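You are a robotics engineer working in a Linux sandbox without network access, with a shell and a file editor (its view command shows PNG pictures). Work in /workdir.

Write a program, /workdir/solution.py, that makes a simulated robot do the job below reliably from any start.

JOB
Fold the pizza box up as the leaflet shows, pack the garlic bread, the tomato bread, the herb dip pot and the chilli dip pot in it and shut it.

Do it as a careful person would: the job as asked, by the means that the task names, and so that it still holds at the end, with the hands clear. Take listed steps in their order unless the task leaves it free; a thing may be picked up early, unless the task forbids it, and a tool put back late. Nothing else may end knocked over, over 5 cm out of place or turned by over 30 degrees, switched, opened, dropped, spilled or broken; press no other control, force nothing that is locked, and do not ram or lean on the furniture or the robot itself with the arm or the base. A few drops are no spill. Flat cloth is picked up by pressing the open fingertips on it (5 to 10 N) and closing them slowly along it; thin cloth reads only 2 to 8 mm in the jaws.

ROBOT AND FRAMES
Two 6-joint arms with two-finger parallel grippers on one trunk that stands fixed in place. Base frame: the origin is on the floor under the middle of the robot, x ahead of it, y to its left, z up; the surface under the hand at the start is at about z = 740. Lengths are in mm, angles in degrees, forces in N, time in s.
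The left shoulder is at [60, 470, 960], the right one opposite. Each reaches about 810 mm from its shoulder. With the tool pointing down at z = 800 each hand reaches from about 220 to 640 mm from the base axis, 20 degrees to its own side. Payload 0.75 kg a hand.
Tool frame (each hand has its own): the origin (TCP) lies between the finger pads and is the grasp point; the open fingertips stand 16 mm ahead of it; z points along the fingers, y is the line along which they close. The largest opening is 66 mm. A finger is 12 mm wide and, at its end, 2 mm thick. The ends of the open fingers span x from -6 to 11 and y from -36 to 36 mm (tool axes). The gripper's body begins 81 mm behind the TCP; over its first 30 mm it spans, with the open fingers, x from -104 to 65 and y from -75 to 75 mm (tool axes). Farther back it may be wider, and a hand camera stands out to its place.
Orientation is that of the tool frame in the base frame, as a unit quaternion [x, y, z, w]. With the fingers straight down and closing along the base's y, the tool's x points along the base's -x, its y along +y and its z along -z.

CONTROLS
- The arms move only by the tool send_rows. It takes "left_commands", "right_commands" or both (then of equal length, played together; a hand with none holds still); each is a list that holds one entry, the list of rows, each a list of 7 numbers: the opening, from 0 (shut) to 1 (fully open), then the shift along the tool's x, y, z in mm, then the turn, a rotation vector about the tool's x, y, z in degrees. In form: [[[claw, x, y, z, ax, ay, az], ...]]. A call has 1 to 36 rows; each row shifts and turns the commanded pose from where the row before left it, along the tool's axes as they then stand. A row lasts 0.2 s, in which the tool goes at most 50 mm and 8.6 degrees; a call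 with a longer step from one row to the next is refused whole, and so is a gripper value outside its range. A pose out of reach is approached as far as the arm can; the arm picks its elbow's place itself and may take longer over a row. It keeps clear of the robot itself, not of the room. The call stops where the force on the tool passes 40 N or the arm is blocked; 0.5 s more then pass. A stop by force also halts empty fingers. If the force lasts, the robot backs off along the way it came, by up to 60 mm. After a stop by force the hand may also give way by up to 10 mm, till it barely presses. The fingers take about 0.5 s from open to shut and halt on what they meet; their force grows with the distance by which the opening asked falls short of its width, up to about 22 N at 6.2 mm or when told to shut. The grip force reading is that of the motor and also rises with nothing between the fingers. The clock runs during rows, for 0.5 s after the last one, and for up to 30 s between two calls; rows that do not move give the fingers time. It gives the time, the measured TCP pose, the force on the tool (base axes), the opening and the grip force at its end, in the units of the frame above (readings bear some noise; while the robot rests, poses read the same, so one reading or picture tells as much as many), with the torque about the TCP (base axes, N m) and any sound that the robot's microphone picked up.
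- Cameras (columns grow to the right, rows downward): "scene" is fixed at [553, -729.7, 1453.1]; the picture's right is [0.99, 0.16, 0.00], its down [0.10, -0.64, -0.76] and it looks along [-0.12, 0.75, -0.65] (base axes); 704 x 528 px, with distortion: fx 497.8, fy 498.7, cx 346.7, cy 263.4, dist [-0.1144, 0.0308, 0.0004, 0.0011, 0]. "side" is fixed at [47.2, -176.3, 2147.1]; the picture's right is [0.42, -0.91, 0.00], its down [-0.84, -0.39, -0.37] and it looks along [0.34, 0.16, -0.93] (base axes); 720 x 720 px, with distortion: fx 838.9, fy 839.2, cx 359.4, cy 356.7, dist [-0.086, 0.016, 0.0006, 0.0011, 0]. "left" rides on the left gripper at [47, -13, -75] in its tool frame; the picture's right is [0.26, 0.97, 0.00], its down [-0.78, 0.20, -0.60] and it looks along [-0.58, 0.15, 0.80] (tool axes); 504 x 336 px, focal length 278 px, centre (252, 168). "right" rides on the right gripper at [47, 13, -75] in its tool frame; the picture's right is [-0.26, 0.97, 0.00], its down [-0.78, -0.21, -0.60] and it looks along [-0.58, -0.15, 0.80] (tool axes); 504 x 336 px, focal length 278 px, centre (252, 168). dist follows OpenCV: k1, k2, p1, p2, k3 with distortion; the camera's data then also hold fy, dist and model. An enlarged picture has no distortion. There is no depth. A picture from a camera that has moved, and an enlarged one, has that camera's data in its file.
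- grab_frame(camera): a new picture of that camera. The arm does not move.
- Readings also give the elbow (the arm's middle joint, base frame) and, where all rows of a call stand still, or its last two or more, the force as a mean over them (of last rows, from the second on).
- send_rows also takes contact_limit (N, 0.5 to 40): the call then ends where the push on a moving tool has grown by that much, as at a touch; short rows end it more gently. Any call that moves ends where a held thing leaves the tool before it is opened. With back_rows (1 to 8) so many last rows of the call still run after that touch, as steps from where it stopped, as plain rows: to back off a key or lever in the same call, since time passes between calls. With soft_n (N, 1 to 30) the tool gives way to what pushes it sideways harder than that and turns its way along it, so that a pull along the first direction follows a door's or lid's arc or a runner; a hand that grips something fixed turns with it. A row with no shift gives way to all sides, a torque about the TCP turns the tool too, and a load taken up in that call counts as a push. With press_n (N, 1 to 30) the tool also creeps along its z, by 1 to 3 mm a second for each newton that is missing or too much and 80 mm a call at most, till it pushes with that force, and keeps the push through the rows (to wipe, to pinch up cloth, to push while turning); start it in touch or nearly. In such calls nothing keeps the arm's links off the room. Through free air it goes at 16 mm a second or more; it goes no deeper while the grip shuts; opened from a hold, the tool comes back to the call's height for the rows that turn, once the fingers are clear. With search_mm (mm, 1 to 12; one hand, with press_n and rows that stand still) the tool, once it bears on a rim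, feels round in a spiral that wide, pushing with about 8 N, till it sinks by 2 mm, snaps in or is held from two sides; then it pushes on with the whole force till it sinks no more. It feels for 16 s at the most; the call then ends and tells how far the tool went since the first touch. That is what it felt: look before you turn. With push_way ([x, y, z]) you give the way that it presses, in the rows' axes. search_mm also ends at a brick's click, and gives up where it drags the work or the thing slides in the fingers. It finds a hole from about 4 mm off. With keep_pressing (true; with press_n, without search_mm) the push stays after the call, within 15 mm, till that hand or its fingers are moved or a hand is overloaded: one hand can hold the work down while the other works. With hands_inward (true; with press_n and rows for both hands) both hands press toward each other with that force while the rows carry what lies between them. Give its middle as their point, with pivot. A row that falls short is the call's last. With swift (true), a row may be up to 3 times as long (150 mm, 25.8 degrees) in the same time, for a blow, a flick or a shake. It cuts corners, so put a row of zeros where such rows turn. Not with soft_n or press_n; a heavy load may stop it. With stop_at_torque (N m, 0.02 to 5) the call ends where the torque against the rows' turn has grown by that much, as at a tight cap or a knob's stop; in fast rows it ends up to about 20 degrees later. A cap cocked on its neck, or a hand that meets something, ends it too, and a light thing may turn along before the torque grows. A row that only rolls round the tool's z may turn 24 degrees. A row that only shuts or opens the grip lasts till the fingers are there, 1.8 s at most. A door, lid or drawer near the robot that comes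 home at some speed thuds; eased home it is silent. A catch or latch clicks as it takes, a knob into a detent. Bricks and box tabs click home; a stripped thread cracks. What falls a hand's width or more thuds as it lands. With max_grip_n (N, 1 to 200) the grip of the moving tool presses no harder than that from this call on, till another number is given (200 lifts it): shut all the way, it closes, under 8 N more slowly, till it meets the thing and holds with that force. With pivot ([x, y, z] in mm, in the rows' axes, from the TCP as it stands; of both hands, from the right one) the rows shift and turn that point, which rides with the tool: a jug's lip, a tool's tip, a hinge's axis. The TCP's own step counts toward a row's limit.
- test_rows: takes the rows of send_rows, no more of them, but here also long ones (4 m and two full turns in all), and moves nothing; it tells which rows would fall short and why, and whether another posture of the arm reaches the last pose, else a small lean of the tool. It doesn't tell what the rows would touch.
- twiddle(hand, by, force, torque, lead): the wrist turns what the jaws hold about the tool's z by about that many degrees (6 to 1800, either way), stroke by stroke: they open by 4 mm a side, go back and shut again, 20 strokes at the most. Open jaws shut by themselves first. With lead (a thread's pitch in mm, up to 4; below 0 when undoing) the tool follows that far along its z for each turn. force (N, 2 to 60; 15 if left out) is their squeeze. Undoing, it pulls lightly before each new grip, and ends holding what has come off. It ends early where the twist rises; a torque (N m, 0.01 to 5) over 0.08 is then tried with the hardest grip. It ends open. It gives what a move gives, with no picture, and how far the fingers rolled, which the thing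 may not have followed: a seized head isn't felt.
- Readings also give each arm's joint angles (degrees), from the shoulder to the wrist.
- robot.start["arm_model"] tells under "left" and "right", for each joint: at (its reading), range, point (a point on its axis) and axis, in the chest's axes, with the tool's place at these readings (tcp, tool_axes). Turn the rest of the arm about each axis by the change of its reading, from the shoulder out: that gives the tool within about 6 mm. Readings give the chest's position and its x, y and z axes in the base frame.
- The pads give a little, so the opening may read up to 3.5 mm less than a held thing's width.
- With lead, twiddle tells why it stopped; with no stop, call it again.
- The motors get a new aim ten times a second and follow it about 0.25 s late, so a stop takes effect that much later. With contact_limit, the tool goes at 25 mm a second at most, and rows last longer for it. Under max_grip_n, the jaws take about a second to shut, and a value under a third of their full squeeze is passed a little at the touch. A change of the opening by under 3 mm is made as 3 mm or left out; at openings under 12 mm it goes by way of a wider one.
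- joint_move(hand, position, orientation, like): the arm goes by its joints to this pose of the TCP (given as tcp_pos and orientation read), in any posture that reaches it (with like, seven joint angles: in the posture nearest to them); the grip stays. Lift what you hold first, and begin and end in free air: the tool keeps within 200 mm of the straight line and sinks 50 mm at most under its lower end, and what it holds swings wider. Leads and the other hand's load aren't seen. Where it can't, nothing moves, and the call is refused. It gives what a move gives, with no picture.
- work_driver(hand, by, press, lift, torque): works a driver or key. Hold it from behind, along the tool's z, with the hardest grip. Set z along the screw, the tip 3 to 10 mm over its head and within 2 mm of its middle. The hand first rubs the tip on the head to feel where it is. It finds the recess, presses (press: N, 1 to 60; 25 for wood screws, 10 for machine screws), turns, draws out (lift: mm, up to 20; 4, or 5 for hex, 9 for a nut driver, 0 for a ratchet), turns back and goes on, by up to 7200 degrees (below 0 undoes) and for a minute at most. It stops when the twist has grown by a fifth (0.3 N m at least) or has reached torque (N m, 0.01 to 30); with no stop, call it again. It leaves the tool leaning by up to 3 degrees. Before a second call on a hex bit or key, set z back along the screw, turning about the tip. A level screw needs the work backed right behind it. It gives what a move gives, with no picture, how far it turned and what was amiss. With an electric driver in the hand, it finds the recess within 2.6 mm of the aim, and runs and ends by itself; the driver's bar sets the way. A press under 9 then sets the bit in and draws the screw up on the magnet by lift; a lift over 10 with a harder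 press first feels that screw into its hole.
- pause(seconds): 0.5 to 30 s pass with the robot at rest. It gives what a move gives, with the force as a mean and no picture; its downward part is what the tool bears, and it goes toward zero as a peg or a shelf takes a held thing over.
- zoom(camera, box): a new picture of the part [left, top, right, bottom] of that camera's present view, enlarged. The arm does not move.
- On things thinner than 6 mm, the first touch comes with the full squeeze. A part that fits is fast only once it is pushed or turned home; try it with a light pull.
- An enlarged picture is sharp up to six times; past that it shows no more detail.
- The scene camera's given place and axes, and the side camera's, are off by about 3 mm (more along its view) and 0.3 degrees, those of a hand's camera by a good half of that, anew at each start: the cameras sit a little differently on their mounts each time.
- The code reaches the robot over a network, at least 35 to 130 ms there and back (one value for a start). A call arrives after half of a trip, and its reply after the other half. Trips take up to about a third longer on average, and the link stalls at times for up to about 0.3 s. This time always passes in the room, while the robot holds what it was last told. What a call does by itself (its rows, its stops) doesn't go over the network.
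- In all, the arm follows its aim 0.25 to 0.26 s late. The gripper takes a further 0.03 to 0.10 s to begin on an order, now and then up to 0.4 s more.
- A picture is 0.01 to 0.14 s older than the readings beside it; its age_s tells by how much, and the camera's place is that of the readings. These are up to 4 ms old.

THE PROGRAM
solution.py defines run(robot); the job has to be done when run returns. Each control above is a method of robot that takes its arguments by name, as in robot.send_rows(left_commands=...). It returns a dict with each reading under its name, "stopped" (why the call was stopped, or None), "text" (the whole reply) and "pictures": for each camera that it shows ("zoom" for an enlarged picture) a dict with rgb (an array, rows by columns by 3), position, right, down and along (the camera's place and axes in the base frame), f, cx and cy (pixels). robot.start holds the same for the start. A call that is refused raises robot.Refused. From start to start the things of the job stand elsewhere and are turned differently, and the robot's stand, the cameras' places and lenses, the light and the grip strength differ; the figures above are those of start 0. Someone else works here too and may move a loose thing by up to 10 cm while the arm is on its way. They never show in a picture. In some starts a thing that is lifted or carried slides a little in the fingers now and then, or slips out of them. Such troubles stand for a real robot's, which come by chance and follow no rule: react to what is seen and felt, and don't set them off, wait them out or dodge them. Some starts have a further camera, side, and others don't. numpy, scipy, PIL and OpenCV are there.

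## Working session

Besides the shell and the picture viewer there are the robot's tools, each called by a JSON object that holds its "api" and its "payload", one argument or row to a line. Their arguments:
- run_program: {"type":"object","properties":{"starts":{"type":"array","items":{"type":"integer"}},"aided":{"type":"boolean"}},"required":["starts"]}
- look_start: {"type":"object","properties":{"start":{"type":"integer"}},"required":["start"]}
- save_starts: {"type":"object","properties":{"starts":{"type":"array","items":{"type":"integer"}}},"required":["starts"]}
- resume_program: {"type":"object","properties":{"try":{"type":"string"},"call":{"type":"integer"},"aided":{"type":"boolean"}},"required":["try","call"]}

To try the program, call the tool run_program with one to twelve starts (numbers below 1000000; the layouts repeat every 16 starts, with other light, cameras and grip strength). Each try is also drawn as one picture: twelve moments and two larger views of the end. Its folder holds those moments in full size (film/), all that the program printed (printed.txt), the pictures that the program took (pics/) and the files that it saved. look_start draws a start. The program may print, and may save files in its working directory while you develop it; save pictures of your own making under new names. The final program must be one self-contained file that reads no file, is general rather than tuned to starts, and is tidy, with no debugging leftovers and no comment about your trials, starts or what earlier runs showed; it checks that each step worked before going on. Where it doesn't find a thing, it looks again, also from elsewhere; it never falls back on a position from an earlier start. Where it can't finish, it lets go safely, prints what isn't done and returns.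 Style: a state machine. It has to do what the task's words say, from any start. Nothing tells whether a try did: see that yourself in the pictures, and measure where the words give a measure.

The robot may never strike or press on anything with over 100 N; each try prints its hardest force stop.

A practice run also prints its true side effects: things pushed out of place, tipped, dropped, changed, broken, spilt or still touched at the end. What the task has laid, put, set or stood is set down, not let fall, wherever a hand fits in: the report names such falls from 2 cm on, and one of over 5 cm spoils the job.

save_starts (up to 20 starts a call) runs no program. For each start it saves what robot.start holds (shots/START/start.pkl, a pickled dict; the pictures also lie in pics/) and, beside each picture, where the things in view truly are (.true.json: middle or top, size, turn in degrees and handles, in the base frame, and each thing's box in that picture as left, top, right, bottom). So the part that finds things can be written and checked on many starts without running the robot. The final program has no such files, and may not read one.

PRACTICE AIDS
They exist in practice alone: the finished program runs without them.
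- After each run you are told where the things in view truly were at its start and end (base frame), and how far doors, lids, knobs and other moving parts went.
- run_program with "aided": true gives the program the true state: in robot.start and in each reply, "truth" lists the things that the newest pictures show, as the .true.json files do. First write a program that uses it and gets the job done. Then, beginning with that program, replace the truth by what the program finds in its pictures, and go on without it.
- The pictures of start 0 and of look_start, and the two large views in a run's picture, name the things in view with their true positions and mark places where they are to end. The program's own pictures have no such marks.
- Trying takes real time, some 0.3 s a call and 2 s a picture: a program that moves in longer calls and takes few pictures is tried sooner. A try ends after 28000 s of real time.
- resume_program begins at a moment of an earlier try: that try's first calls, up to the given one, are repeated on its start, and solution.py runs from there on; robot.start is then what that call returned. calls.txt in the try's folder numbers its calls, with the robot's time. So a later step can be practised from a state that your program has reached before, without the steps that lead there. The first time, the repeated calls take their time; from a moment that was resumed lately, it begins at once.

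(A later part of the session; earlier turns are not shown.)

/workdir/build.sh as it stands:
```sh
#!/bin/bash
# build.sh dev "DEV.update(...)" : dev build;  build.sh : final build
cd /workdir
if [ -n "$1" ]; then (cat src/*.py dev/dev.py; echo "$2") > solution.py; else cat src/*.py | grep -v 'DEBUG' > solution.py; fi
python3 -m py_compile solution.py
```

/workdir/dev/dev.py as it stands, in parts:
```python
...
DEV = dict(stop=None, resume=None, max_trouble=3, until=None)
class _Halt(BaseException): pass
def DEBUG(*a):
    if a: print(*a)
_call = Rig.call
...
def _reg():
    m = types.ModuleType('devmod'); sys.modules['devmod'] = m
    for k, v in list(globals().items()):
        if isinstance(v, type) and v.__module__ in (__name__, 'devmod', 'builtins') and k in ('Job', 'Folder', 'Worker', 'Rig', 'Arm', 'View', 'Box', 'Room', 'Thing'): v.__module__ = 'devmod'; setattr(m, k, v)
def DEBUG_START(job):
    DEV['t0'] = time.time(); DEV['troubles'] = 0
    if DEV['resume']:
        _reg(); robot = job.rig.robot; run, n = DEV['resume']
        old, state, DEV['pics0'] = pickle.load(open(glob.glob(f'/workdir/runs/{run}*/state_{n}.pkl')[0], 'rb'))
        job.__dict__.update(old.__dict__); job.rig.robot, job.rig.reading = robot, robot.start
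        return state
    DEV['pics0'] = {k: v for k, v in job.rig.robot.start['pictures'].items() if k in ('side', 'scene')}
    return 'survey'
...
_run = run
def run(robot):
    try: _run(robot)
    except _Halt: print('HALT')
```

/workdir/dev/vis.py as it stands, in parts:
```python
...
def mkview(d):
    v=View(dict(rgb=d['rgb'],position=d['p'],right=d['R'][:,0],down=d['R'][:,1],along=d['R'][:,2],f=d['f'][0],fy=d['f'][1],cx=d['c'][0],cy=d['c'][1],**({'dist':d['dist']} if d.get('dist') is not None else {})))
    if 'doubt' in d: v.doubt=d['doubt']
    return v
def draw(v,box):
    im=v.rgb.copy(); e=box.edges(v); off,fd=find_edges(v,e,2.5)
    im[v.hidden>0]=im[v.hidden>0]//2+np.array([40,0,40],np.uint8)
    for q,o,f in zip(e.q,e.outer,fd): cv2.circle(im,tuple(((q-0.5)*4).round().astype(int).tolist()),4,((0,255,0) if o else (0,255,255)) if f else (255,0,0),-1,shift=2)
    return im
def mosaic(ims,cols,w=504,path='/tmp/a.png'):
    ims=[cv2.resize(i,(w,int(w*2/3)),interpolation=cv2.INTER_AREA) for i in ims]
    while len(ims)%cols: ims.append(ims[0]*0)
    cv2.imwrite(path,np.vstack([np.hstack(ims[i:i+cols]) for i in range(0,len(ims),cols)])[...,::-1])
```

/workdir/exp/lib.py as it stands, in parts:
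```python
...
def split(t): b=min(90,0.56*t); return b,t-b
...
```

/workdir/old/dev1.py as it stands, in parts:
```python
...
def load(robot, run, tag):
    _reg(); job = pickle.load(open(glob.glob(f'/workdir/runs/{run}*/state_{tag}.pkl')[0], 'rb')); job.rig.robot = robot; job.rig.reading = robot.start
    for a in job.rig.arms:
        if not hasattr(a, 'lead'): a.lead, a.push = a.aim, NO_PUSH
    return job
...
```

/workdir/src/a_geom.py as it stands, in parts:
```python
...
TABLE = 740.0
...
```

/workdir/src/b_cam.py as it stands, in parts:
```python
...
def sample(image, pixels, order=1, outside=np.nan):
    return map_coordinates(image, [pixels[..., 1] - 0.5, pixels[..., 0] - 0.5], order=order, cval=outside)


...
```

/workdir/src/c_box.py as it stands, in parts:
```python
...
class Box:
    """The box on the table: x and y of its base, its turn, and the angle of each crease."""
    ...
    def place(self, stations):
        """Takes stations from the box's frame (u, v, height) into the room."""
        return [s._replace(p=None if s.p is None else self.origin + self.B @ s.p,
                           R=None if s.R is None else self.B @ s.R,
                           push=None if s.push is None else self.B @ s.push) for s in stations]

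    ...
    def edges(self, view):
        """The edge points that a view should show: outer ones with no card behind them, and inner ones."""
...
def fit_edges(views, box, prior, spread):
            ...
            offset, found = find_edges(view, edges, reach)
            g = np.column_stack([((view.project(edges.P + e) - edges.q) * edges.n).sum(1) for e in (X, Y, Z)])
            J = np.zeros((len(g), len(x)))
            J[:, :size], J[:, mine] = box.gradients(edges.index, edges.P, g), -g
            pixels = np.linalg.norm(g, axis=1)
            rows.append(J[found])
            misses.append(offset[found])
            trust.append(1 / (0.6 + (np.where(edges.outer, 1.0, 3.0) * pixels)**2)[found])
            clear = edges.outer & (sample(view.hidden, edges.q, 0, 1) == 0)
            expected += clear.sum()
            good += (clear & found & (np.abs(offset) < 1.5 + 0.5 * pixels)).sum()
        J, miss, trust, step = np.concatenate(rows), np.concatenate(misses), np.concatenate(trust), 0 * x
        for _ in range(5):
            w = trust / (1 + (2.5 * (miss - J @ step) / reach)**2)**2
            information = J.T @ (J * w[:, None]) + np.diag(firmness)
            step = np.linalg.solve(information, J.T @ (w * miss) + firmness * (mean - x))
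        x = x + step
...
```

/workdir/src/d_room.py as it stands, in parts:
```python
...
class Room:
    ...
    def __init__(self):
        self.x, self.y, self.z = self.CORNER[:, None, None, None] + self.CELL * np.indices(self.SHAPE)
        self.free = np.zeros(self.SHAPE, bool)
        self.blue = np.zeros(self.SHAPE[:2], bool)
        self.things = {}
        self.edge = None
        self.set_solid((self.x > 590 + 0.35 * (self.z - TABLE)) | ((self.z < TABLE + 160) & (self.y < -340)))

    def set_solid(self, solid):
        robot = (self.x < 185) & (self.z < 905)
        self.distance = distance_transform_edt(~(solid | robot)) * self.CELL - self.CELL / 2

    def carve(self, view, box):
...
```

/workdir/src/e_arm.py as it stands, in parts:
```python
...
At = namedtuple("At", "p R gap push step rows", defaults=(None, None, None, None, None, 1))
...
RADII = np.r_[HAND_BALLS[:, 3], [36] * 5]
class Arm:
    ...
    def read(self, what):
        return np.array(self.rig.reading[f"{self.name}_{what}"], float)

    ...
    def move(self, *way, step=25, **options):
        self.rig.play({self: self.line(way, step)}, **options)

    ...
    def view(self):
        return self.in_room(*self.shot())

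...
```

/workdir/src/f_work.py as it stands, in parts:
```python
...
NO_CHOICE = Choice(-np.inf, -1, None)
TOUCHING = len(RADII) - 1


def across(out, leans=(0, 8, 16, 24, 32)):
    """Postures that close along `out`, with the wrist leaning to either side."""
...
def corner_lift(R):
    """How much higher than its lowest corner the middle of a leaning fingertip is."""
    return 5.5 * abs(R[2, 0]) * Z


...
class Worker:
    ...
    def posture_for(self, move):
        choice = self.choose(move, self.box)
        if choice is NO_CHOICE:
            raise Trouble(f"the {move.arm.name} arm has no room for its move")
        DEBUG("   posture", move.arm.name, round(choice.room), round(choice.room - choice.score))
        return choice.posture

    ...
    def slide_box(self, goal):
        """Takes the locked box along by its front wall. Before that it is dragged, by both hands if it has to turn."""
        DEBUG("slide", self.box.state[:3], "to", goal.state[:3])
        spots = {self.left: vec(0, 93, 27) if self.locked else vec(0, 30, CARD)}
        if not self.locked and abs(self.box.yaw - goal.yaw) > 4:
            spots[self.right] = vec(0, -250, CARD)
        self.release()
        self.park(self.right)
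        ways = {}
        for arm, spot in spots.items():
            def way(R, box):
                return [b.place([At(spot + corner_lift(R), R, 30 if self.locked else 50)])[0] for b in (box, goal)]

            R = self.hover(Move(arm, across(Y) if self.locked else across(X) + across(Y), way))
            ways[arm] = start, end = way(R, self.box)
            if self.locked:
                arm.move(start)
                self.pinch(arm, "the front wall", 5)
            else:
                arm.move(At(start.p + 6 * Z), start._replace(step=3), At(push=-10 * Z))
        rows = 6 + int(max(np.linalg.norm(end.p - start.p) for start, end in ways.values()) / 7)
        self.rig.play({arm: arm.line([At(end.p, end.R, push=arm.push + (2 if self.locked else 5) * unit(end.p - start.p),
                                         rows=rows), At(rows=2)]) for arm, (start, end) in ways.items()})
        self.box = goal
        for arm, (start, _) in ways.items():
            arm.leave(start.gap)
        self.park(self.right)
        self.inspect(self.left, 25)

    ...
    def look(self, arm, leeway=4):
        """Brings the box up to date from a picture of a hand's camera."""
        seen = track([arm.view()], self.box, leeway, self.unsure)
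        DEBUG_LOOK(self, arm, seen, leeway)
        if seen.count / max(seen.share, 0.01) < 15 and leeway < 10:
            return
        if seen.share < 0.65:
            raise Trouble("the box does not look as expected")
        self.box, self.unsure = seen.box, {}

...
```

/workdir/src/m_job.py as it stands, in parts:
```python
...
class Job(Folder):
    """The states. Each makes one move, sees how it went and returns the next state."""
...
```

{"api": "run_program", "payload": {
  "starts": [0,3],
  "aided": true
}}

```text
start 0: the program ran to its end; ended at 578 s after 252 calls; force stops 0; side effects: none; picture: runs/065_start0/film.png
truly, at the start (base frame, mm): pizza box middle [421.0, 93.0, 741.0], turned 170.0 degrees; garlic bread middle [545.0, 350.0, 750.0], turned -57.0 degrees; pizza box inside top [421.0, 91.0, 743.0], turned 170.0 degrees; tomato bread middle [670.0, 433.0, 750.0], turned -63.0 degrees; herb dip pot middle [491.0, -306.0, 751.0], turned -114.0 degrees; chilli dip pot middle [623.0, -308.0, 751.0], turned -76.0 degrees; pizza box right front ear middle [328.0, 233.0, 741.0], turned to -0.0 degrees (shut 90.0, open 0.0); pizza box front wall middle [441.0, 212.0, 741.0], turned to -0.0 degrees (shut 90.0, open 0.0); pizza box wall top middle [446.0, 239.0, 741.0], turned to -0.0 degrees (shut 90.0, open 0.0); pizza box inner wall middle [450.0, 265.0, 741.0], turned to 0.0 degrees (shut 90.0, open 0.0); pizza box right side middle [307.0, 112.0, 741.0], turned to 0.0 degrees (shut 90.0, open 0.0); pizza box lid middle [382.0, -140.0, 741.0], turned to 0.0 degrees (shut 90.0, open 0.0); pizza box right lid wing middle [277.0, -126.0, 741.0], turned to 0.0 degrees (shut 90.0, open 0.0); pizza box back wall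 middle [401.0, -26.0, 741.0], turned to -0.0 degrees (shut 90.0, open 0.0); pizza box right back ear middle [287.0, -7.0, 741.0], turned to 0.0 degrees (shut 90.0, open 0.0); pizza box lid flap middle [364.0, -250.0, 741.0], turned to 0.0 degrees (shut 90.0, open 0.0)
truly, at the end (base frame, mm): pizza box middle [374.0, 227.0, 742.0], turned -178.0 degrees; garlic bread middle [545.0, 350.0, 750.0], turned -57.0 degrees; pizza box inside top [374.0, 225.0, 743.0], turned -178.0 degrees; tomato bread middle [670.0, 433.0, 750.0], turned -63.0 degrees; herb dip pot middle [491.0, -306.0, 751.0], turned -114.0 degrees; chilli dip pot middle [623.0, -308.0, 751.0], turned -76.0 degrees; pizza box right side middle [276.0, 224.0, 765.0], turned to 74.4 degrees (shut 90.0, open 0.0); pizza box right front ear middle [301.0, 318.0, 773.0], turned to 89.5 degrees (shut 90.0, open 0.0); pizza box right back ear middle [305.0, 130.0, 772.0], turned to 86.4 degrees (shut 90.0, open 0.0); pizza box front wall middle [370.0, 348.0, 742.0], turned to 0.1 degrees (shut 90.0, open 0.0); pizza box wall top middle [369.0, 375.0, 742.0], turned to -0.1 degrees (shut 90.0, open 0.0); pizza box left front ear middle [438.0, 323.0, 771.0], turned to 89.3 degrees (shut 90.0, open 0.0); pizza box back wall middle [378.0, 106.0, 742.0], turned to -0.0 degrees (shut 90.0, open 0.0); pizza box inner wall middle [368.0, 402.0, 742.0], turned to -0.0 degrees (shut 90.0, open 0.0); pizza box left side middle [470.0, 230.0, 765.0], turned to 78.7 degrees (shut 90.0, open 0.0); pizza box left back ear middle [446.0, 136.0, 770.0], turned to 89.2 degrees (shut 90.0, open 0.0)
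truly, parts that move: pizza box right front ear turns from 90 (shut) to 0 (open) degrees: -0 at the start, -5.2 to 152.4 on the way, 89.5 at the end; pizza box front wall turns from 90 (shut) to 0 (open) degrees: -0 at the start, -0 to 0.5 on the way, 0.1 at the end; pizza box wall top turns from 90 (shut) to 0 (open) degrees: -0 at the start, -0.1 to -0 on the way, -0.1 at the end; pizza box inner wall turns from 90 (shut) to 0 (open) degrees: 0 at the start, 0 to 0 on the way, -0 at the end; pizza box right side turns from 90 (shut) to 0 (open) degrees: 0 at the start, 0 to 138.2 on the way, 74.4 at the end; pizza box lid turns from 90 (shut) to 0 (open) degrees: 0 at the start, 0 to 0.5 on the way, 0 at the end; pizza box right lid wing turns from 90 (shut) to 0 (open) degrees: 0 at the start, 0 to 0.3 on the way, 0.3 at the end; pizza box back wall turns from 90 (shut) to 0 (open) degrees: -0 at the start, -0.4 to 0.4 on the way, -0 at the end
 err [ 3.3  2.  -0. ] fW 40/38
== raise_walls @152 t=326 real=196
   posture left 12 0
  look 154 l 0.85/53 [357.8 142.9   4.1] err [2.8 1.9 0.1] 
   w 2.8
   posture left 22 0
  look 165 l 0.90/173 [354.7 150.2   3.8] err [ 3.7  3.2 -0.2] fW 84/82
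== raise_walls @165 t=358 real=216
== fold_ears @165 t=358 real=216
slide [354.7 150.2   3.8] to [375. 155.   0.]
   posture left 22 0
  look 167 l 0.90/38 [353.6 151.2   4. ] err [2.6 4.2 0. ] 
   posture left 22 0
  look 173 l 0.92/193 [377.2 150.2   2.1] err [3.2 2.2 0.1] 
   posture right 22 3
   posture left 18 0
  look 178 l 0.86/19 [377.1 150.7   2.2] err [3.1 2.7 0.2] 
   posture left 22 0
  look 189 l 0.93/127 [373.2 149.2   2.6] err [ 2.2  2.2 -0.4] nW 79/80 nFE 90/90
== fold_ears @189 t=413 real=252
   posture left 22 0
  look 191 l 0.79/44 [373.1 149.9   2.5] err [ 2.1  2.9 -0.5] 
   posture left 22 0
  look 199 l 0.93/142 [373.3 149.5   2.6] err [ 2.3  2.5 -0.4] fW 78 fFE 88/90
== fold_ears @199 t=442 real=272
slide [373.3 149.5   2.6] to [375. 245.   0.]
   swing right 9.199241638183594
   posture left 22 0
  look 203 l 0.89/42 [373.  150.7   2.7] err [ 2.   3.7 -0.3] 
   posture left 22 0
  look 209 l 0.94/209 [377.3 229.7   1.8] err [ 4.3  2.7 -0.2] 
   posture right 22 3
   posture left 15 14
   swing left 11.758659362792969
  look 214 l 0.92/66 [376.7 230.5   1.7] err [ 3.7  3.5 -0.3] 
   posture left 22 0
  look 222 l 0.93/140 [376.5 229.2   1.9] err [ 3.5  2.2 -0.1] nW 75/74 nBE 89
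== fold_ears @222 t=505 real=313
   posture left 15 0
  look 224 l 0.84/68 [376.8 229.3   1.8] err [ 3.8  2.3 -0.2] 
   posture left 22 0
  look 232 l 0.95/143 [376.9 229.    1.9] err [ 2.9  2.  -0.1] fW 80 fBE 91
== fold_ears @232 t=537 real=335
== raise_walls @232 t=537 real=335
   swing right 9.199241638183594
   posture left 16 0
  look 236 l 0.62/23 [376.4 229.8   1.9] err [ 2.4  2.8 -0.1] 
While raising the side walls: the box does not look as expected
   at look < hover < prepare < bend < raise_walls
  snap 238 trouble [374. 227.   2.] tip 0 fW 79 FW 0 WT -0 IW -0 BW -0
   posture left 22 0
   posture right 22 0
   swing right 9.199241638183594
  look 248 * 0.96/633 [377.6 229.1   1.7] err [ 3.6  2.1 -0.3] 
== raise_walls @248 t=574 real=353
   posture left 16 0
  look 250 l 0.54/21 [376.8 229.9   2. ] err [2.8 2.9 0. ] 
While raising the side walls: the box does not look as expected
   at look < hover < prepare < bend < raise_walls
  snap 252 trouble [374. 227.   2.] tip 0 fW 79 FW 0 WT -0 IW -0 BW -0
HALT

start 3: the program ran to its end; ended at 317 s after 156 calls; force stops 0; side effects: pizza is still touched; picture: runs/065_start3/film.png
truly, at the start (base frame, mm): pizza box middle [485.0, 182.0, 741.0], turned -176.0 degrees; garlic bread middle [350.0, 481.0, 750.0], turned -114.0 degrees; pizza box inside top [486.0, 181.0, 743.0], turned -176.0 degrees; tomato bread middle [637.0, 473.0, 750.0], turned -93.0 degrees; herb dip pot middle [395.0, -296.0, 751.0], turned -83.0 degrees; chilli dip pot middle [642.0, -185.0, 751.0], turned -112.0 degrees; pizza box right lid wing middle [396.0, -64.0, 741.0], turned to 0.0 degrees (shut 90.0, open 0.0); pizza box right back ear middle [378.0, 54.0, 741.0], turned to 0.0 degrees (shut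 90.0, open 0.0); pizza box lid middle [502.0, -54.0, 741.0], turned to 0.0 degrees (shut 90.0, open 0.0); pizza box lid flap middle [509.0, -164.0, 741.0], turned to 0.0 degrees (shut 90.0, open 0.0); pizza box back wall middle [494.0, 62.0, 741.0], turned to -0.0 degrees (shut 90.0, open 0.0); pizza box right front ear middle [362.0, 296.0, 741.0], turned to -0.0 degrees (shut 90.0, open 0.0); pizza box right side middle [370.0, 174.0, 741.0], turned to 0.0 degrees (shut 90.0, open 0.0); pizza box left lid wing middle [607.0, -49.0, 741.0], turned to 0.0 degrees (shut 90.0, open 0.0); pizza box front wall middle [477.0, 303.0, 741.0], turned to -0.0 degrees (shut 90.0, open 0.0); pizza box wall top middle [475.0, 330.0, 741.0], turned to -0.0 degrees (shut 90.0, open 0.0)
truly, at the end (base frame, mm): pizza box middle [413.0, 200.0, 741.0], turned -172.0 degrees; garlic bread middle [350.0, 481.0, 750.0], turned -114.0 degrees; pizza box inside top [414.0, 198.0, 743.0], turned -172.0 degrees; tomato bread middle [637.0, 473.0, 750.0], turned -93.0 degrees; herb dip pot middle [395.0, -296.0, 751.0], turned -83.0 degrees; chilli dip pot middle [642.0, -185.0, 751.0], turned -112.0 degrees; pizza box front wall middle [397.0, 320.0, 742.0], turned to 0.3 degrees (shut 90.0, open 0.0); pizza box right side middle [319.0, 187.0, 765.0], turned to 82.1 degrees (shut 90.0, open 0.0); pizza box left side middle [517.0, 214.0, 762.0], turned to 56.4 degrees (shut 90.0, open 0.0); pizza box wall top middle [394.0, 347.0, 742.0], turned to -0.0 degrees (shut 90.0, open 0.0); pizza box right front ear middle [303.0, 309.0, 765.0], turned to -1.0 degrees (shut 90.0, open 0.0); pizza box left front ear middle [501.0, 335.0, 762.0], turned to 0.0 degrees (shut 90.0, open 0.0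); pizza box back wall middle [429.0, 80.0, 741.0], turned to 0.0 degrees (shut 90.0, open 0.0); pizza box inner wall middle [390.0, 373.0, 742.0], turned to -0.0 degrees (shut 90.0, open 0.0); pizza box right back ear middle [335.0, 68.0, 765.0], turned to -1.1 degrees (shut 90.0, open 0.0); pizza box left back ear middle [533.0, 94.0, 762.0], turned to 0.7 degrees (shut 90.0, open 0.0)
truly, parts that move: pizza box right lid wing turns from 90 (shut) to 0 (open) degrees: 0 at the start, 0 to 0 on the way, 0 at the end; pizza box right back ear turns from 90 (shut) to 0 (open) degrees: 0 at the start, -8.4 to 0.1 on the way, -1.1 at the end; pizza box lid turns from 90 (shut) to 0 (open) degrees: 0 at the start, 0 to 0 on the way, 0 at the end; pizza box lid flap turns from 90 (shut) to 0 (open) degrees: 0 at the start, 0 to 0 on the way, 0 at the end; pizza box back wall turns from 90 (shut) to 0 (open) degrees: -0 at the start, -0 to 0.8 on the way, 0 at the end; pizza box right front ear turns from 90 (shut) to 0 (open) degrees: -0 at the start, -8.1 to -0 on the way, -1 at the end; pizza box right side turns from 90 (shut) to 0 (open) degrees: 0 at the start, 0 to 140 on the way, 82.1 at the end; pizza box left lid wing turns from 90 (shut) to 0 (open) degrees: 0 at the start, 0 to 0 on the way, 0 at the end
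 22 0
   posture right 22 0
   posture right 22 0
edge 265.0 garl 353,484,158 s0.82; toma 639,477,-4 s0.78; herb 396,-292,0 s0.93; chil 644,-182,0 s0.77;
== raise_walls @60 t=115 real=68
   posture left 10 0
  look 62 l 0.94/51 [487.6 183.3   4.1] err [2.6 1.3 0.1] 
   w 61.2 60.5 59.5 55.6 35.0 35.0
   posture left 22 0
  look 77 l 0.98/221 [500.7 174.7   1.6] err [ 1.7  2.7 -0.4] nW 12/12
== raise_walls @77 t=150 real=88
   posture left 22 0
  look 79 l 0.94/48 [500.7 173.8   2. ] err [ 1.7  1.8 -0. ] 
   w 2.1
   posture left 22 0
  look 88 l 0.97/208 [515.3 174.3  -0.1] err [ 2.3  2.3 -0.1] nW 56/56
== raise_walls @88 t=180 real=104
slide [515.3 174.3  -0.1] to [420. 200.   0.]
   posture left 20 0
  look 90 l 0.94/33 [515.5 174.   -0.1] err [ 2.5  2.  -0.1] 
   posture left 22 0
  look 96 l 0.96/208 [432.7 198.2   4.1] err [2.7 3.2 0.1] 
   posture left 11 0
  look 98 l 0.94/49 [432.9 196.2   4.7] err [2.9 1.2 0.7] 
   w 2.4
   posture left 22 0
  look 108 l 0.94/202 [432.8 202.9   5. ] err [2.8 2.9 0. ] nW 83/83
== raise_walls @108 t=237 real=139
   posture left 15 0
  look 110 l 0.96/76 [430.1 205.2   5.1] err [0.1 5.2 0.1] 
   w 61.2 60.9 59.8 57.7 52.5 52.5
   posture left 22 0
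  look 126 l 0.93/201 [429.3 204.3   5.6] err [ 2.3  2.3 -0.4] fW 25
== raise_walls @126 t=264 real=155
   posture left 18 0
  look 128 l 0.94/72 [428.7 203.9   5.5] err [ 1.7  1.9 -0.5] 
   w 1.8
   posture left 22 0
  look 137 l 0.94/188 [409.9 202.2   7.7] err [ 1.9  2.2 -0.3] fW 58/57
== raise_walls @137 t=289 real=168
slide [409.9 202.2   7.7] to [420. 200.   0.]
   posture left 22 0
  look 139 l 0.92/56 [410.2 202.9   8. ] err [ 2.2  2.9 -0. ] 
   posture right 16 5
   swing right -34.0
While raising the side walls: the right arm has no free way to [445. -45. 804.]
   at swing < hover < slide_box < arrange < prepare < bend < raise_walls
  snap 143 trouble [408. 200.   8.] tip 0 fW 56 FW 1 WT -0 IW -0 BW 0
   posture left 22 0
   posture right 21 0
   swing right -34.0
While drawing back: the right arm has no free way to [ 426. -106.  994.]
== raise_walls @150 t=309 real=180
slide [410.2 202.9   8. ] to [420. 200.   0.]
   posture left 22 0
  look 152 l 0.93/55 [414.9 203.1   7.6] err [ 1.9  3.1 -0.4] 
   posture right 16 5
   swing right -34.0
While raising the side walls: the right arm has no free way to [448. -45. 804.]
   at swing < hover < slide_box < arrange < prepare < bend < raise_walls
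  snap 156 trouble [413. 200.   8.] tip 0 fW 56 FW 0 WT -0 IW -0 BW 0
HALT
```

```bash
cd /workdir && grep -v "posture .* 22 0" runs/065_start0/printed.txt | head -48; cat dev/vis.py; python3 - <<'EOF'
import cv2, numpy as np
a=cv2.imread('/workdir/runs/065_start3/room.png'); b=cv2.imread('/workdir/runs/065_start3/film.png')
b=b[600:]; a=cv2.resize(a,(700,400),interpolation=0)
cv2.imwrite('/tmp/a.png', np.vstack([b, np.hstack([a, np.zeros((400,b.shape[1]-700,3),np.uint8)])]))
EOF
```

```text
== survey @0 t=0 real=0
survey [423.3  94.6  -9.7] 0.9788135593220338 231 [421.  93. -10.]
left calib [1.4 0.9 1.  1.4 0.9 1.  0.8 1.5] [ 0.  -0.1 -0.  -1.2  0.7  2.4  6.2  6.1 -1.1  0.9 -0.7 -0.  -0.   1.1 -0.7  0.1 -0.6  0.1 -0.1 -0.   0. ] [ 1.2 -0.7 -0.5]
right calib [1.3 1.7 1.5 1.4 1.3 1.9 2.3 1.2] [ 0.5  0.1  0.5 -4.1  1.1  3.7  3.7 10.3 -0.1  0.6  0.3  0.   0.   1.5  0.  -0.  -0.   1.5  0.2 -0.1  0. ] [-1.5 -0.6  3.5]
  look 46 l 0.96/207 [424.1  94.5  -9.7] err [3.1 1.5 0.3] 
== find_things @46 t=88 real=49
edge 265.0 garl 548,352,31 s0.79; toma 676,435,26 s0.71; herb 492,-303,0 s0.85; chil 624,-305,0 s0.82;
== raise_walls @60 t=116 real=69
slide [424.1  94.5  -9.7] to [395. 125.   0.]
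  look 62 l 0.94/47 [423.1  95.   -9.6] err [2.1 2.  0.4] 
  look 66 r 1.00/47 [422.   96.   -9.6] err [1.  3.  0.4] 
   swing right 9.199241638183594
  look 74 l 0.96/205 [405.3 121.7  -1.8] err [3.3 2.7 0.2] 
   posture left 20 5
   swing left 12.359413146972656
  look 76 l 0.89/31 [405.6 123.1  -1.4] err [3.6 4.1 0.6] 
   w 61.0 60.5 55.4 49.8 44.8 44.8
  look 90 l 0.96/198 [409.8 120.7  -1.8] err [2.8 2.7 0.2] nW 21/21
== raise_walls @90 t=184 real=110
   posture left 22 5
  look 92 l 0.91/32 [410.2 121.5  -1.3] err [3.2 3.5 0.7] 
   w 3.4
  look 102 l 0.97/206 [429.  122.2  -2. ] err [3.  2.2 0. ] nW 54/52
== raise_walls @102 t=215 real=128
slide [429.  122.2  -2. ] to [395. 140.   0.]
  look 104 l 0.95/53 [428.3 121.8  -1.9] err [2.3 1.8 0.1] 
  look 110 l 0.96/198 [400.2 139.1   0.3] err [3.2 2.1 0.3] 
   posture left 10 0
   swing left 5.600532531738281
  look 112 l 0.74/34 [400.4 140.2   0.9] err [3.4 3.2 0.9] 
   w 2.8
  look 124 l 0.95/208 [400.8 142.    1.1] err [2.8 2.  0.1] nW 83/82
== raise_walls @124 t=268 real=161
   posture left 15 0
  look 126 l 0.94/72 [400.4 141.    1.2] err [2.4 1.  0.2] 
   w 61.3 60.8 59.6 0.0 0.0
  look 141 l 0.94/198 [397.  144.7   2.2] err [3.  2.7 0.2] fW 16
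== raise_walls @141 t=297 real=179
   posture left 18 0
  look 143 l 0.88/65 [396.1 145.    2. ] err [ 2.1  3.  -0. ] 
   w 9.5
  look 152 l 0.91/168 [358.3 143.    4. ] err [ 3.3  2.  -0. ] fW 40/38
== raise_walls @152 t=326 real=196
   posture left 12 0
  look 154 l 0.85/53 [357.8 142.9   4.1] err [2.8 1.9 0.1] 
   w 2.8
  look 165 l 0.90/173 [354.7 150.2   3.8] err [ 3.7  3.2 -0.2] fW 84/82
== raise_walls @165 t=358 real=216
import pickle,numpy as np,cv2,time,glob
for _f in ('a_geom','b_cam','c_box'): exec(open(f'/workdir/src/{_f}.py').read())
np.set_printoptions(precision=1,suppress=True,linewidth=200)
def mkview(d):
    v=View(dict(rgb=d['rgb'],position=d['p'],right=d['R'][:,0],down=d['R'][:,1],along=d['R'][:,2],f=d['f'][0],fy=d['f'][1],cx=d['c'][0],cy=d['c'][1],**({'dist':d['dist']} if d.get('dist') is not None else {})))
    if 'doubt' in d: v.doubt=d['doubt']
    return v
def draw(v,box):
    im=v.rgb.copy(); e=box.edges(v); off,fd=find_edges(v,e,2.5)
    im[v.hidden>0]=im[v.hidden>0]//2+np.array([40,0,40],np.uint8)
    for q,o,f in zip(e.q,e.outer,fd): cv2.circle(im,tuple(((q-0.5)*4).round().astype(int).tolist()),4,((0,255,0) if o else (0,255,255)) if f else (255,0,0),-1,shift=2)
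    return im
def mosaic(ims,cols,w=504,path='/tmp/a.png'):
    ims=[cv2.resize(i,(w,int(w*2/3)),interpolation=cv2.INTER_AREA) for i in ims]
    while len(ims)%cols: ims.append(ims[0]*0)
    cv2.imwrite(path,np.vstack([np.hstack(ims[i:i+cols]) for i in range(0,len(ims),cols)])[...,::-1])
```

View /tmp/a.png

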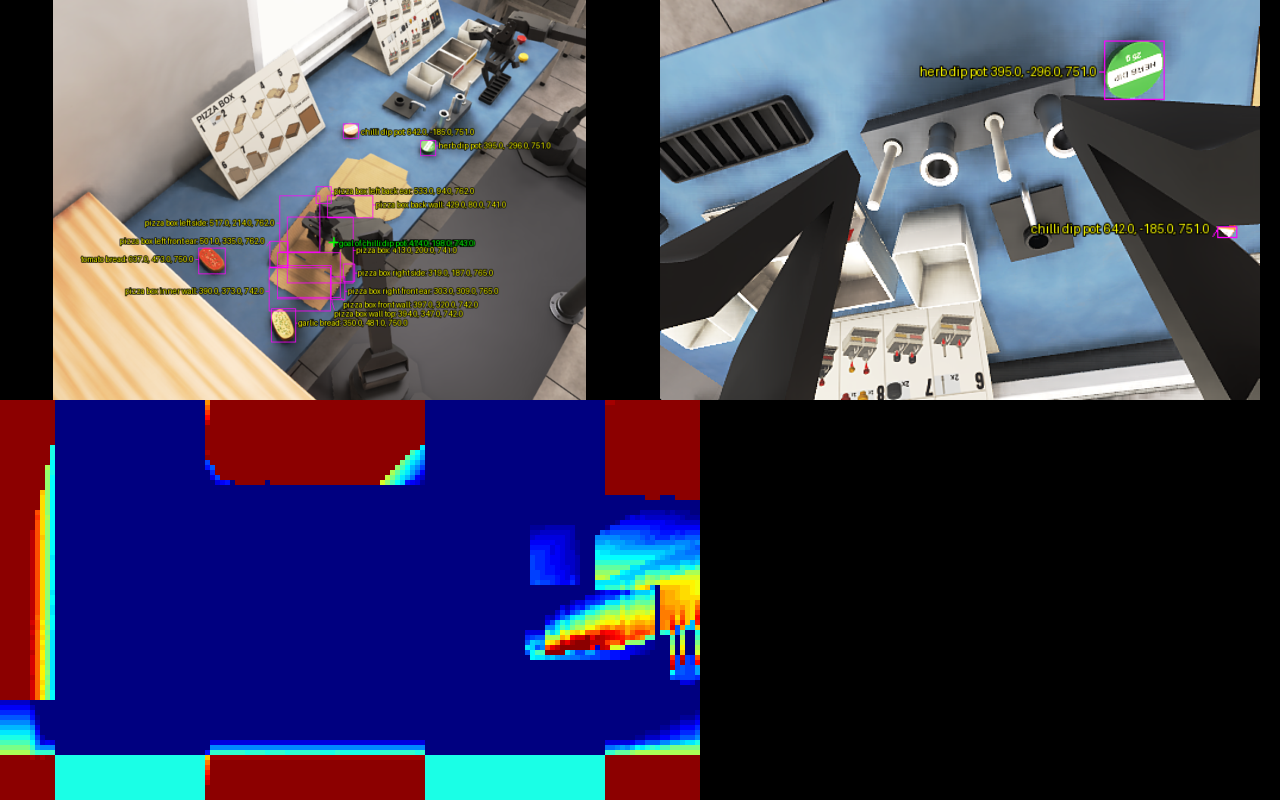

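```bash
cd /workdir && cat > dev/looks.py <<'EOF'
import sys; exec(open('/workdir/dev/vis.py').read())
ims=[]
for a in sys.argv[1:]:
    run,n=a.split(':'); d=pickle.load(open(glob.glob(f'/workdir/runs/{run}*/look_{int(n):04d}.pkl')[0],'rb'))
    for v in d['views']:
        im=draw(mkview(v),Box(d['after'])); cv2.putText(im,a,(4,16),0,0.5,(255,255,0),1); ims.append(im)
mosaic(ims,min(3,len(ims)) if len(ims)!=4 else 2)
EOF
python3 dev/looks.py 065_start0:236 065_start0:250 065_start0:112 065_start0:191
```

```text
(no output)
```

View /tmp/a.png

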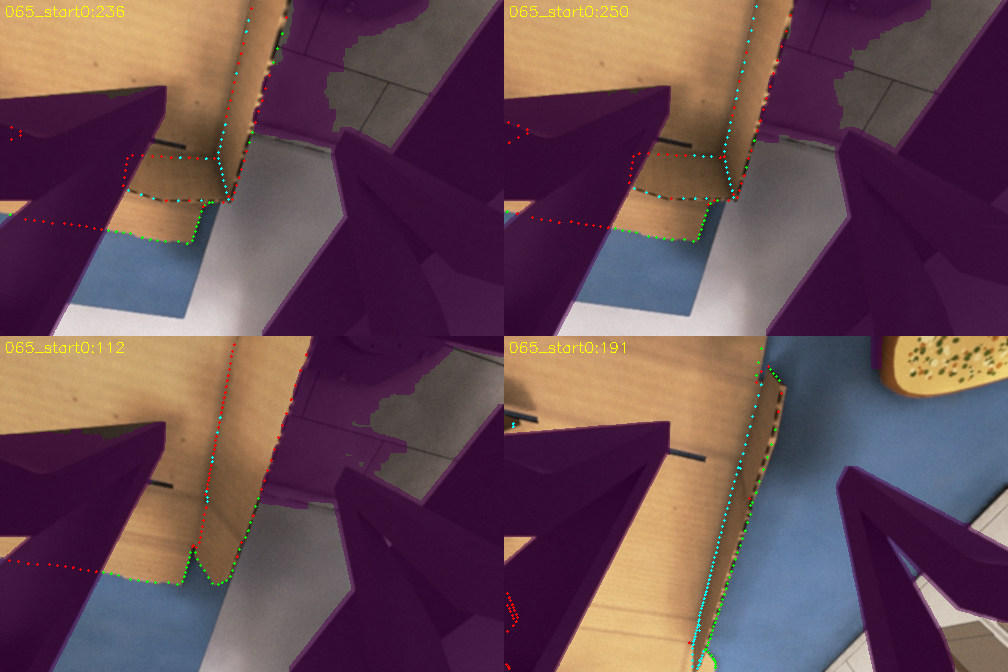

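```bash
cd /workdir && cat > dev/sub.py <<'EOF'
def sub(path, old, new):
    path = '/workdir/' + path
    s = open(path).read(); assert s.count(old) == 1, (path, old, s.count(old)); open(path, 'w').write(s.replace(old, new))
def between(path, a, b, new):
    path = '/workdir/' + path
    s = open(path).read(); i = s.index(a); j = s.index(b, i) if b else len(s); open(path, 'w').write(s[:i] + new + s[j:])
EOF
python3 - <<'EOF'
exec(open('/workdir/dev/sub.py').read())
sub('src/c_box.py', "clear = edges.outer & (sample(view.hidden, edges.q, 0, 1) == 0)", "clear = edges.outer & (sum(sample(view.hidden, edges.q + s * edges.n, 0, 1) for s in (-3, 3)) == 0)")
sub('src/f_work.py', "if seen.share < 0.65:", "if seen.share < 0.6:")
sub('src/d_room.py', '''        self.set_solid((self.x > 590 + 0.35 * (self.z - TABLE)) | ((self.z < TABLE + 160) & (self.y < -340)))

    def set_solid(self, solid):
        robot = (self.x < 185) & (self.z < 905)
        self.distance = distance_transform_edt(~(solid | robot)) * self.CELL - self.CELL / 2
''', '''        self.set_solid((self.x > 590 + 0.35 * (self.z - TABLE)) | (self.y < -340))

    def set_solid(self, solid):
        """Only at the back of the table does anything stand as high as the hands travel."""
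        solid = solid & ((self.z < TABLE + 160) | (self.x > 570))
        robot = (self.x < 185) & (self.z < 905)
        self.distance = distance_transform_edt(~(solid | robot)) * self.CELL - self.CELL / 2
''')
sub('src/f_work.py', '''        ways = {}
        for arm, spot in spots.items():
            def way(R, box):
                return [b.place([At(spot + corner_lift(R), R, 30 if self.locked else 50)])[0] for b in (box, goal)]
''', '''        ways, beyond = {}, Box(goal.state + (0 if self.locked else SLIP) * (goal.state - self.box.state))
        for arm, spot in spots.items():
            def way(R, box):
                return [b.place([At(spot + corner_lift(R), R, 30 if self.locked else 50)])[0] for b in (box, beyond)]
''')
sub('src/f_work.py', "TOUCHING = len(RADII) - 1\n", "TOUCHING = len(RADII) - 1\n# The share of the way by which dragged card stays behind the fingers.\nSLIP = 0.12\n")
sub('dev/dev.py', "def DEBUG(*a):\n", '''import builtins
_log = open('log.txt', 'w')
def print(*a, **k):
    s = ' '.join(map(str, a)); _log.write(s + '\\n'); _log.flush()
    if s.startswith(('While', 'Not done', 'The box', 'HALT')): builtins.print(s[:200])
def DEBUG(*a):
''')
sub('dev/dev.py', "    except _Halt: print('HALT')", "    except _Halt: print('HALT')\n    except Exception: print(traceback.format_exc()); raise")
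sub('src/f_work.py', '''        DEBUG("   posture", move.arm.name, round(choice.room), round(choice.room - choice.score))''', '''        DEBUG(*(["   posture", move.arm.name, round(choice.room), round(choice.room - choice.score)] if choice.room < 12 else []))''')
EOF
./build.sh dev "DEV.update(until='pack', max_trouble=0, resume=('065_start0',232))"
```

```text
(no output)
```

{"api": "resume_program", "payload": {
  "try": "065_start0",
  "call": 232,
  "aided": true
}}

```text
start 0: the program crashed; ended at 537 s after 0 calls; force stops 0; side effects: pizza lid is still touched; picture: runs/066_start0/film.png
truly, at the start (base frame, mm): pizza box middle [421.0, 93.0, 741.0], turned 170.0 degrees; garlic bread middle [545.0, 350.0, 750.0], turned -57.0 degrees; pizza box inside top [421.0, 91.0, 743.0], turned 170.0 degrees; tomato bread middle [670.0, 433.0, 750.0], turned -63.0 degrees; herb dip pot middle [491.0, -306.0, 751.0], turned -114.0 degrees; chilli dip pot middle [623.0, -308.0, 751.0], turned -76.0 degrees; pizza box right front ear middle [328.0, 233.0, 741.0], turned to -0.0 degrees (shut 90.0, open 0.0); pizza box front wall middle [441.0, 212.0, 741.0], turned to -0.0 degrees (shut 90.0, open 0.0); pizza box wall top middle [446.0, 239.0, 741.0], turned to -0.0 degrees (shut 90.0, open 0.0); pizza box inner wall middle [450.0, 265.0, 741.0], turned to 0.0 degrees (shut 90.0, open 0.0); pizza box right side middle [307.0, 112.0, 741.0], turned to 0.0 degrees (shut 90.0, open 0.0); pizza box lid middle [382.0, -140.0, 741.0], turned to 0.0 degrees (shut 90.0, open 0.0); pizza box right lid wing middle [277.0, -126.0, 741.0], turned to 0.0 degrees (shut 90.0, open 0.0); pizza box back wall middle [401.0, -26.0, 741.0], turned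 to -0.0 degrees (shut 90.0, open 0.0); pizza box right back ear middle [287.0, -7.0, 741.0], turned to 0.0 degrees (shut 90.0, open 0.0); pizza box lid flap middle [364.0, -250.0, 741.0], turned to 0.0 degrees (shut 90.0, open 0.0)
truly, at the end (base frame, mm): pizza box middle [374.0, 227.0, 741.0], turned -178.0 degrees; garlic bread middle [545.0, 350.0, 750.0], turned -57.0 degrees; pizza box inside top [374.0, 225.0, 743.0], turned -178.0 degrees; tomato bread middle [670.0, 433.0, 750.0], turned -63.0 degrees; herb dip pot middle [491.0, -306.0, 751.0], turned -114.0 degrees; chilli dip pot middle [623.0, -308.0, 751.0], turned -76.0 degrees; pizza box lid flap middle [385.0, -120.0, 741.0], turned to 0.2 degrees (shut 90.0, open 0.0); pizza box lid middle [381.0, -9.0, 741.0], turned to -0.0 degrees (shut 90.0, open 0.0); pizza box right lid wing middle [276.0, -16.0, 742.0], turned to 0.3 degrees (shut 90.0, open 0.0); pizza box left lid wing middle [487.0, -9.0, 742.0], turned to 0.3 degrees (shut 90.0, open 0.0); pizza box right front ear middle [301.0, 318.0, 773.0], turned to 89.5 degrees (shut 90.0, open 0.0); pizza box left front ear middle [438.0, 322.0, 771.0], turned to 89.3 degrees (shut 90.0, open 0.0); pizza box back wall middle [377.0, 106.0, 741.0], turned to -0.0 degrees (shut 90.0, open 0.0); pizza box front wall middle [370.0, 348.0, 742.0], turned to 0.1 degrees (shut 90.0, open 0.0); pizza box right side middle [276.0, 224.0, 765.0], turned to 74.4 degrees (shut 90.0, open 0.0); pizza box wall top middle [369.0, 375.0, 742.0], turned to -0.1 degrees (shut 90.0, open 0.0)
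truly, parts that move: pizza box right front ear turns from 90 (shut) to 0 (open) degrees: -0 at the start, -5.2 to 152.4 on the way, 89.5 at the end; pizza box front wall turns from 90 (shut) to 0 (open) degrees: -0 at the start, -0 to 0.5 on the way, 0.1 at the end; pizza box wall top turns from 90 (shut) to 0 (open) degrees: -0 at the start, -0.1 to -0 on the way, -0.1 at the end; pizza box inner wall turns from 90 (shut) to 0 (open) degrees: 0 at the start, 0 to 0 on the way, -0 at the end; pizza box right side turns from 90 (shut) to 0 (open) degrees: 0 at the start, 0 to 138.2 on the way, 74.4 at the end; pizza box lid turns from 90 (shut) to 0 (open) degrees: 0 at the start, 0 to 0.5 on the way, -0 at the end; pizza box right lid wing turns from 90 (shut) to 0 (open) degrees: 0 at the start, 0 to 0.3 on the way, 0.3 at the end; pizza box back wall turns from 90 (shut) to 0 (open) degrees: -0 at the start, -0.4 to 0.4 on the way, -0 at the end
Traceback (most recent call last):
  File "solution.py", line 2041, in run
    try: _run(robot)
         ~~~~^^^^^^^
  File "solution.py", line 1925, in run
    job, state, entered = Job(robot), "survey", Counter()
                          ~~~^^^^^^^
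  File "solution.py", line 1663, in __init__
    super().__init__(robot)
    ~~~~~~~~~~~~~~~~^^^^^^^
  File "solution.py", line 1009, in __init__
    self.scene = View(robot.start["pictures"]["scene"])
                      ~~~~~~~~~~~~~~~~~~~~~~~^^^^^^^^^
KeyError: 'scene'
```

```bash
cd /workdir; cat $(ls -d runs/* | tail -1)/log.txt
```

```text
Traceback (most recent call last):
  File "solution.py", line 2041, in run
    try: _run(robot)
         ~~~~^^^^^^^
  File "solution.py", line 1925, in run
    job, state, entered = Job(robot), "survey", Counter()
                          ~~~^^^^^^^
  File "solution.py", line 1663, in __init__
    super().__init__(robot)
    ~~~~~~~~~~~~~~~~^^^^^^^
  File "solution.py", line 1009, in __init__
    self.scene = View(robot.start["pictures"]["scene"])
                      ~~~~~~~~~~~~~~~~~~~~~~~^^^^^^^^^
KeyError: 'scene'
```

```bash
cd /workdir && python3 - <<'EOF'
exec(open('/workdir/dev/sub.py').read())
sub('dev/dev.py', "_reg(); robot = job.rig.robot; run, n", "_reg(); robot = DEV['robot']; run, n")
sub('dev/dev.py', "    try: _run(robot)\n", "    DEV['robot'] = robot\n    if DEV['resume']: Job.__init__ = lambda self, robot: None\n    try: _run(robot)\n")
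EOF
./build.sh dev "DEV.update(until='pack', max_trouble=0, resume=('065_start0',232))"
```

```text
(no output)
```

{"api": "resume_program", "payload": {
  "try": "065_start0",
  "call": 232,
  "aided": true
}}

```text
start 0: the program crashed; ended at 537 s after 0 calls; force stops 0; side effects: pizza lid is still touched; picture: runs/067_start0/film.png
truly, at the start (base frame, mm): pizza box middle [421.0, 93.0, 741.0], turned 170.0 degrees; garlic bread middle [545.0, 350.0, 750.0], turned -57.0 degrees; pizza box inside top [421.0, 91.0, 743.0], turned 170.0 degrees; tomato bread middle [670.0, 433.0, 750.0], turned -63.0 degrees; herb dip pot middle [491.0, -306.0, 751.0], turned -114.0 degrees; chilli dip pot middle [623.0, -308.0, 751.0], turned -76.0 degrees; pizza box right front ear middle [328.0, 233.0, 741.0], turned to -0.0 degrees (shut 90.0, open 0.0); pizza box front wall middle [441.0, 212.0, 741.0], turned to -0.0 degrees (shut 90.0, open 0.0); pizza box wall top middle [446.0, 239.0, 741.0], turned to -0.0 degrees (shut 90.0, open 0.0); pizza box inner wall middle [450.0, 265.0, 741.0], turned to 0.0 degrees (shut 90.0, open 0.0); pizza box right side middle [307.0, 112.0, 741.0], turned to 0.0 degrees (shut 90.0, open 0.0); pizza box lid middle [382.0, -140.0, 741.0], turned to 0.0 degrees (shut 90.0, open 0.0); pizza box right lid wing middle [277.0, -126.0, 741.0], turned to 0.0 degrees (shut 90.0, open 0.0); pizza box back wall middle [401.0, -26.0, 741.0], turned to -0.0 degrees (shut 90.0, open 0.0); pizza box right back ear middle [287.0, -7.0, 741.0], turned to 0.0 degrees (shut 90.0, open 0.0); pizza box lid flap middle [364.0, -250.0, 741.0], turned to 0.0 degrees (shut 90.0, open 0.0)
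truly, at the end (base frame, mm): pizza box middle [374.0, 227.0, 741.0], turned -178.0 degrees; garlic bread middle [545.0, 350.0, 750.0], turned -57.0 degrees; pizza box inside top [374.0, 225.0, 743.0], turned -178.0 degrees; tomato bread middle [670.0, 433.0, 750.0], turned -63.0 degrees; herb dip pot middle [491.0, -306.0, 751.0], turned -114.0 degrees; chilli dip pot middle [623.0, -308.0, 751.0], turned -76.0 degrees; pizza box lid flap middle [385.0, -120.0, 741.0], turned to 0.2 degrees (shut 90.0, open 0.0); pizza box lid middle [381.0, -9.0, 741.0], turned to -0.0 degrees (shut 90.0, open 0.0); pizza box right lid wing middle [276.0, -16.0, 742.0], turned to 0.3 degrees (shut 90.0, open 0.0); pizza box left lid wing middle [487.0, -9.0, 742.0], turned to 0.3 degrees (shut 90.0, open 0.0); pizza box right front ear middle [301.0, 318.0, 773.0], turned to 89.5 degrees (shut 90.0, open 0.0); pizza box left front ear middle [438.0, 322.0, 771.0], turned to 89.3 degrees (shut 90.0, open 0.0); pizza box back wall middle [377.0, 106.0, 741.0], turned to -0.0 degrees (shut 90.0, open 0.0); pizza box front wall middle [370.0, 348.0, 742.0], turned to 0.1 degrees (shut 90.0, open 0.0); pizza box right side middle [276.0, 224.0, 765.0], turned to 74.4 degrees (shut 90.0, open 0.0); pizza box wall top middle [369.0, 375.0, 742.0], turned to -0.1 degrees (shut 90.0, open 0.0)
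truly, parts that move: pizza box right front ear turns from 90 (shut) to 0 (open) degrees: -0 at the start, -0 to 89.5 on the way, 89.5 at the end; pizza box front wall turns from 90 (shut) to 0 (open) degrees: -0 at the start, -0 to 0.1 on the way, 0.1 at the end; pizza box wall top turns from 90 (shut) to 0 (open) degrees: -0 at the start, -0.1 to -0 on the way, -0.1 at the end; pizza box inner wall turns from 90 (shut) to 0 (open) degrees: 0 at the start, 0 to 0 on the way, 0 at the end; pizza box right side turns from 90 (shut) to 0 (open) degrees: 0 at the start, 0 to 74.4 on the way, 74.4 at the end; pizza box lid turns from 90 (shut) to 0 (open) degrees: 0 at the start, 0 to 0 on the way, -0 at the end; pizza box right lid wing turns from 90 (shut) to 0 (open) degrees: 0 at the start, 0 to 0.3 on the way, 0.3 at the end; pizza box back wall turns from 90 (shut) to 0 (open) degrees: -0 at the start, -0 to -0 on the way, -0 at the end
Traceback (most recent call last):
  File "solution.py", line 2043, in run
    try: _run(robot)
         ~~~~^^^^^^^
  File "solution.py", line 1932, in run
    DEBUG_STATE(job, state)
    ~~~~~~~~~~~^^^^^^^^^^^^
  File "solution.py", line 2026, in DEBUG_STATE
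    keep = [a.__dict__.pop('last', None) for a in rig.arms]; big = {k: job.room.__dict__.pop(k) for k in 'xyz'}
                                                                       ~~~~~~~~~~~~~~~~~~~~~^^^
KeyError: 'x'
```

```bash
cd /workdir; cat $(ls -d runs/* | tail -1)/log.txt
```

```text
Traceback (most recent call last):
  File "solution.py", line 2043, in run
    try: _run(robot)
         ~~~~^^^^^^^
  File "solution.py", line 1932, in run
    DEBUG_STATE(job, state)
    ~~~~~~~~~~~^^^^^^^^^^^^
  File "solution.py", line 2026, in DEBUG_STATE
    keep = [a.__dict__.pop('last', None) for a in rig.arms]; big = {k: job.room.__dict__.pop(k) for k in 'xyz'}
                                                                       ~~~~~~~~~~~~~~~~~~~~~^^^
KeyError: 'x'
```

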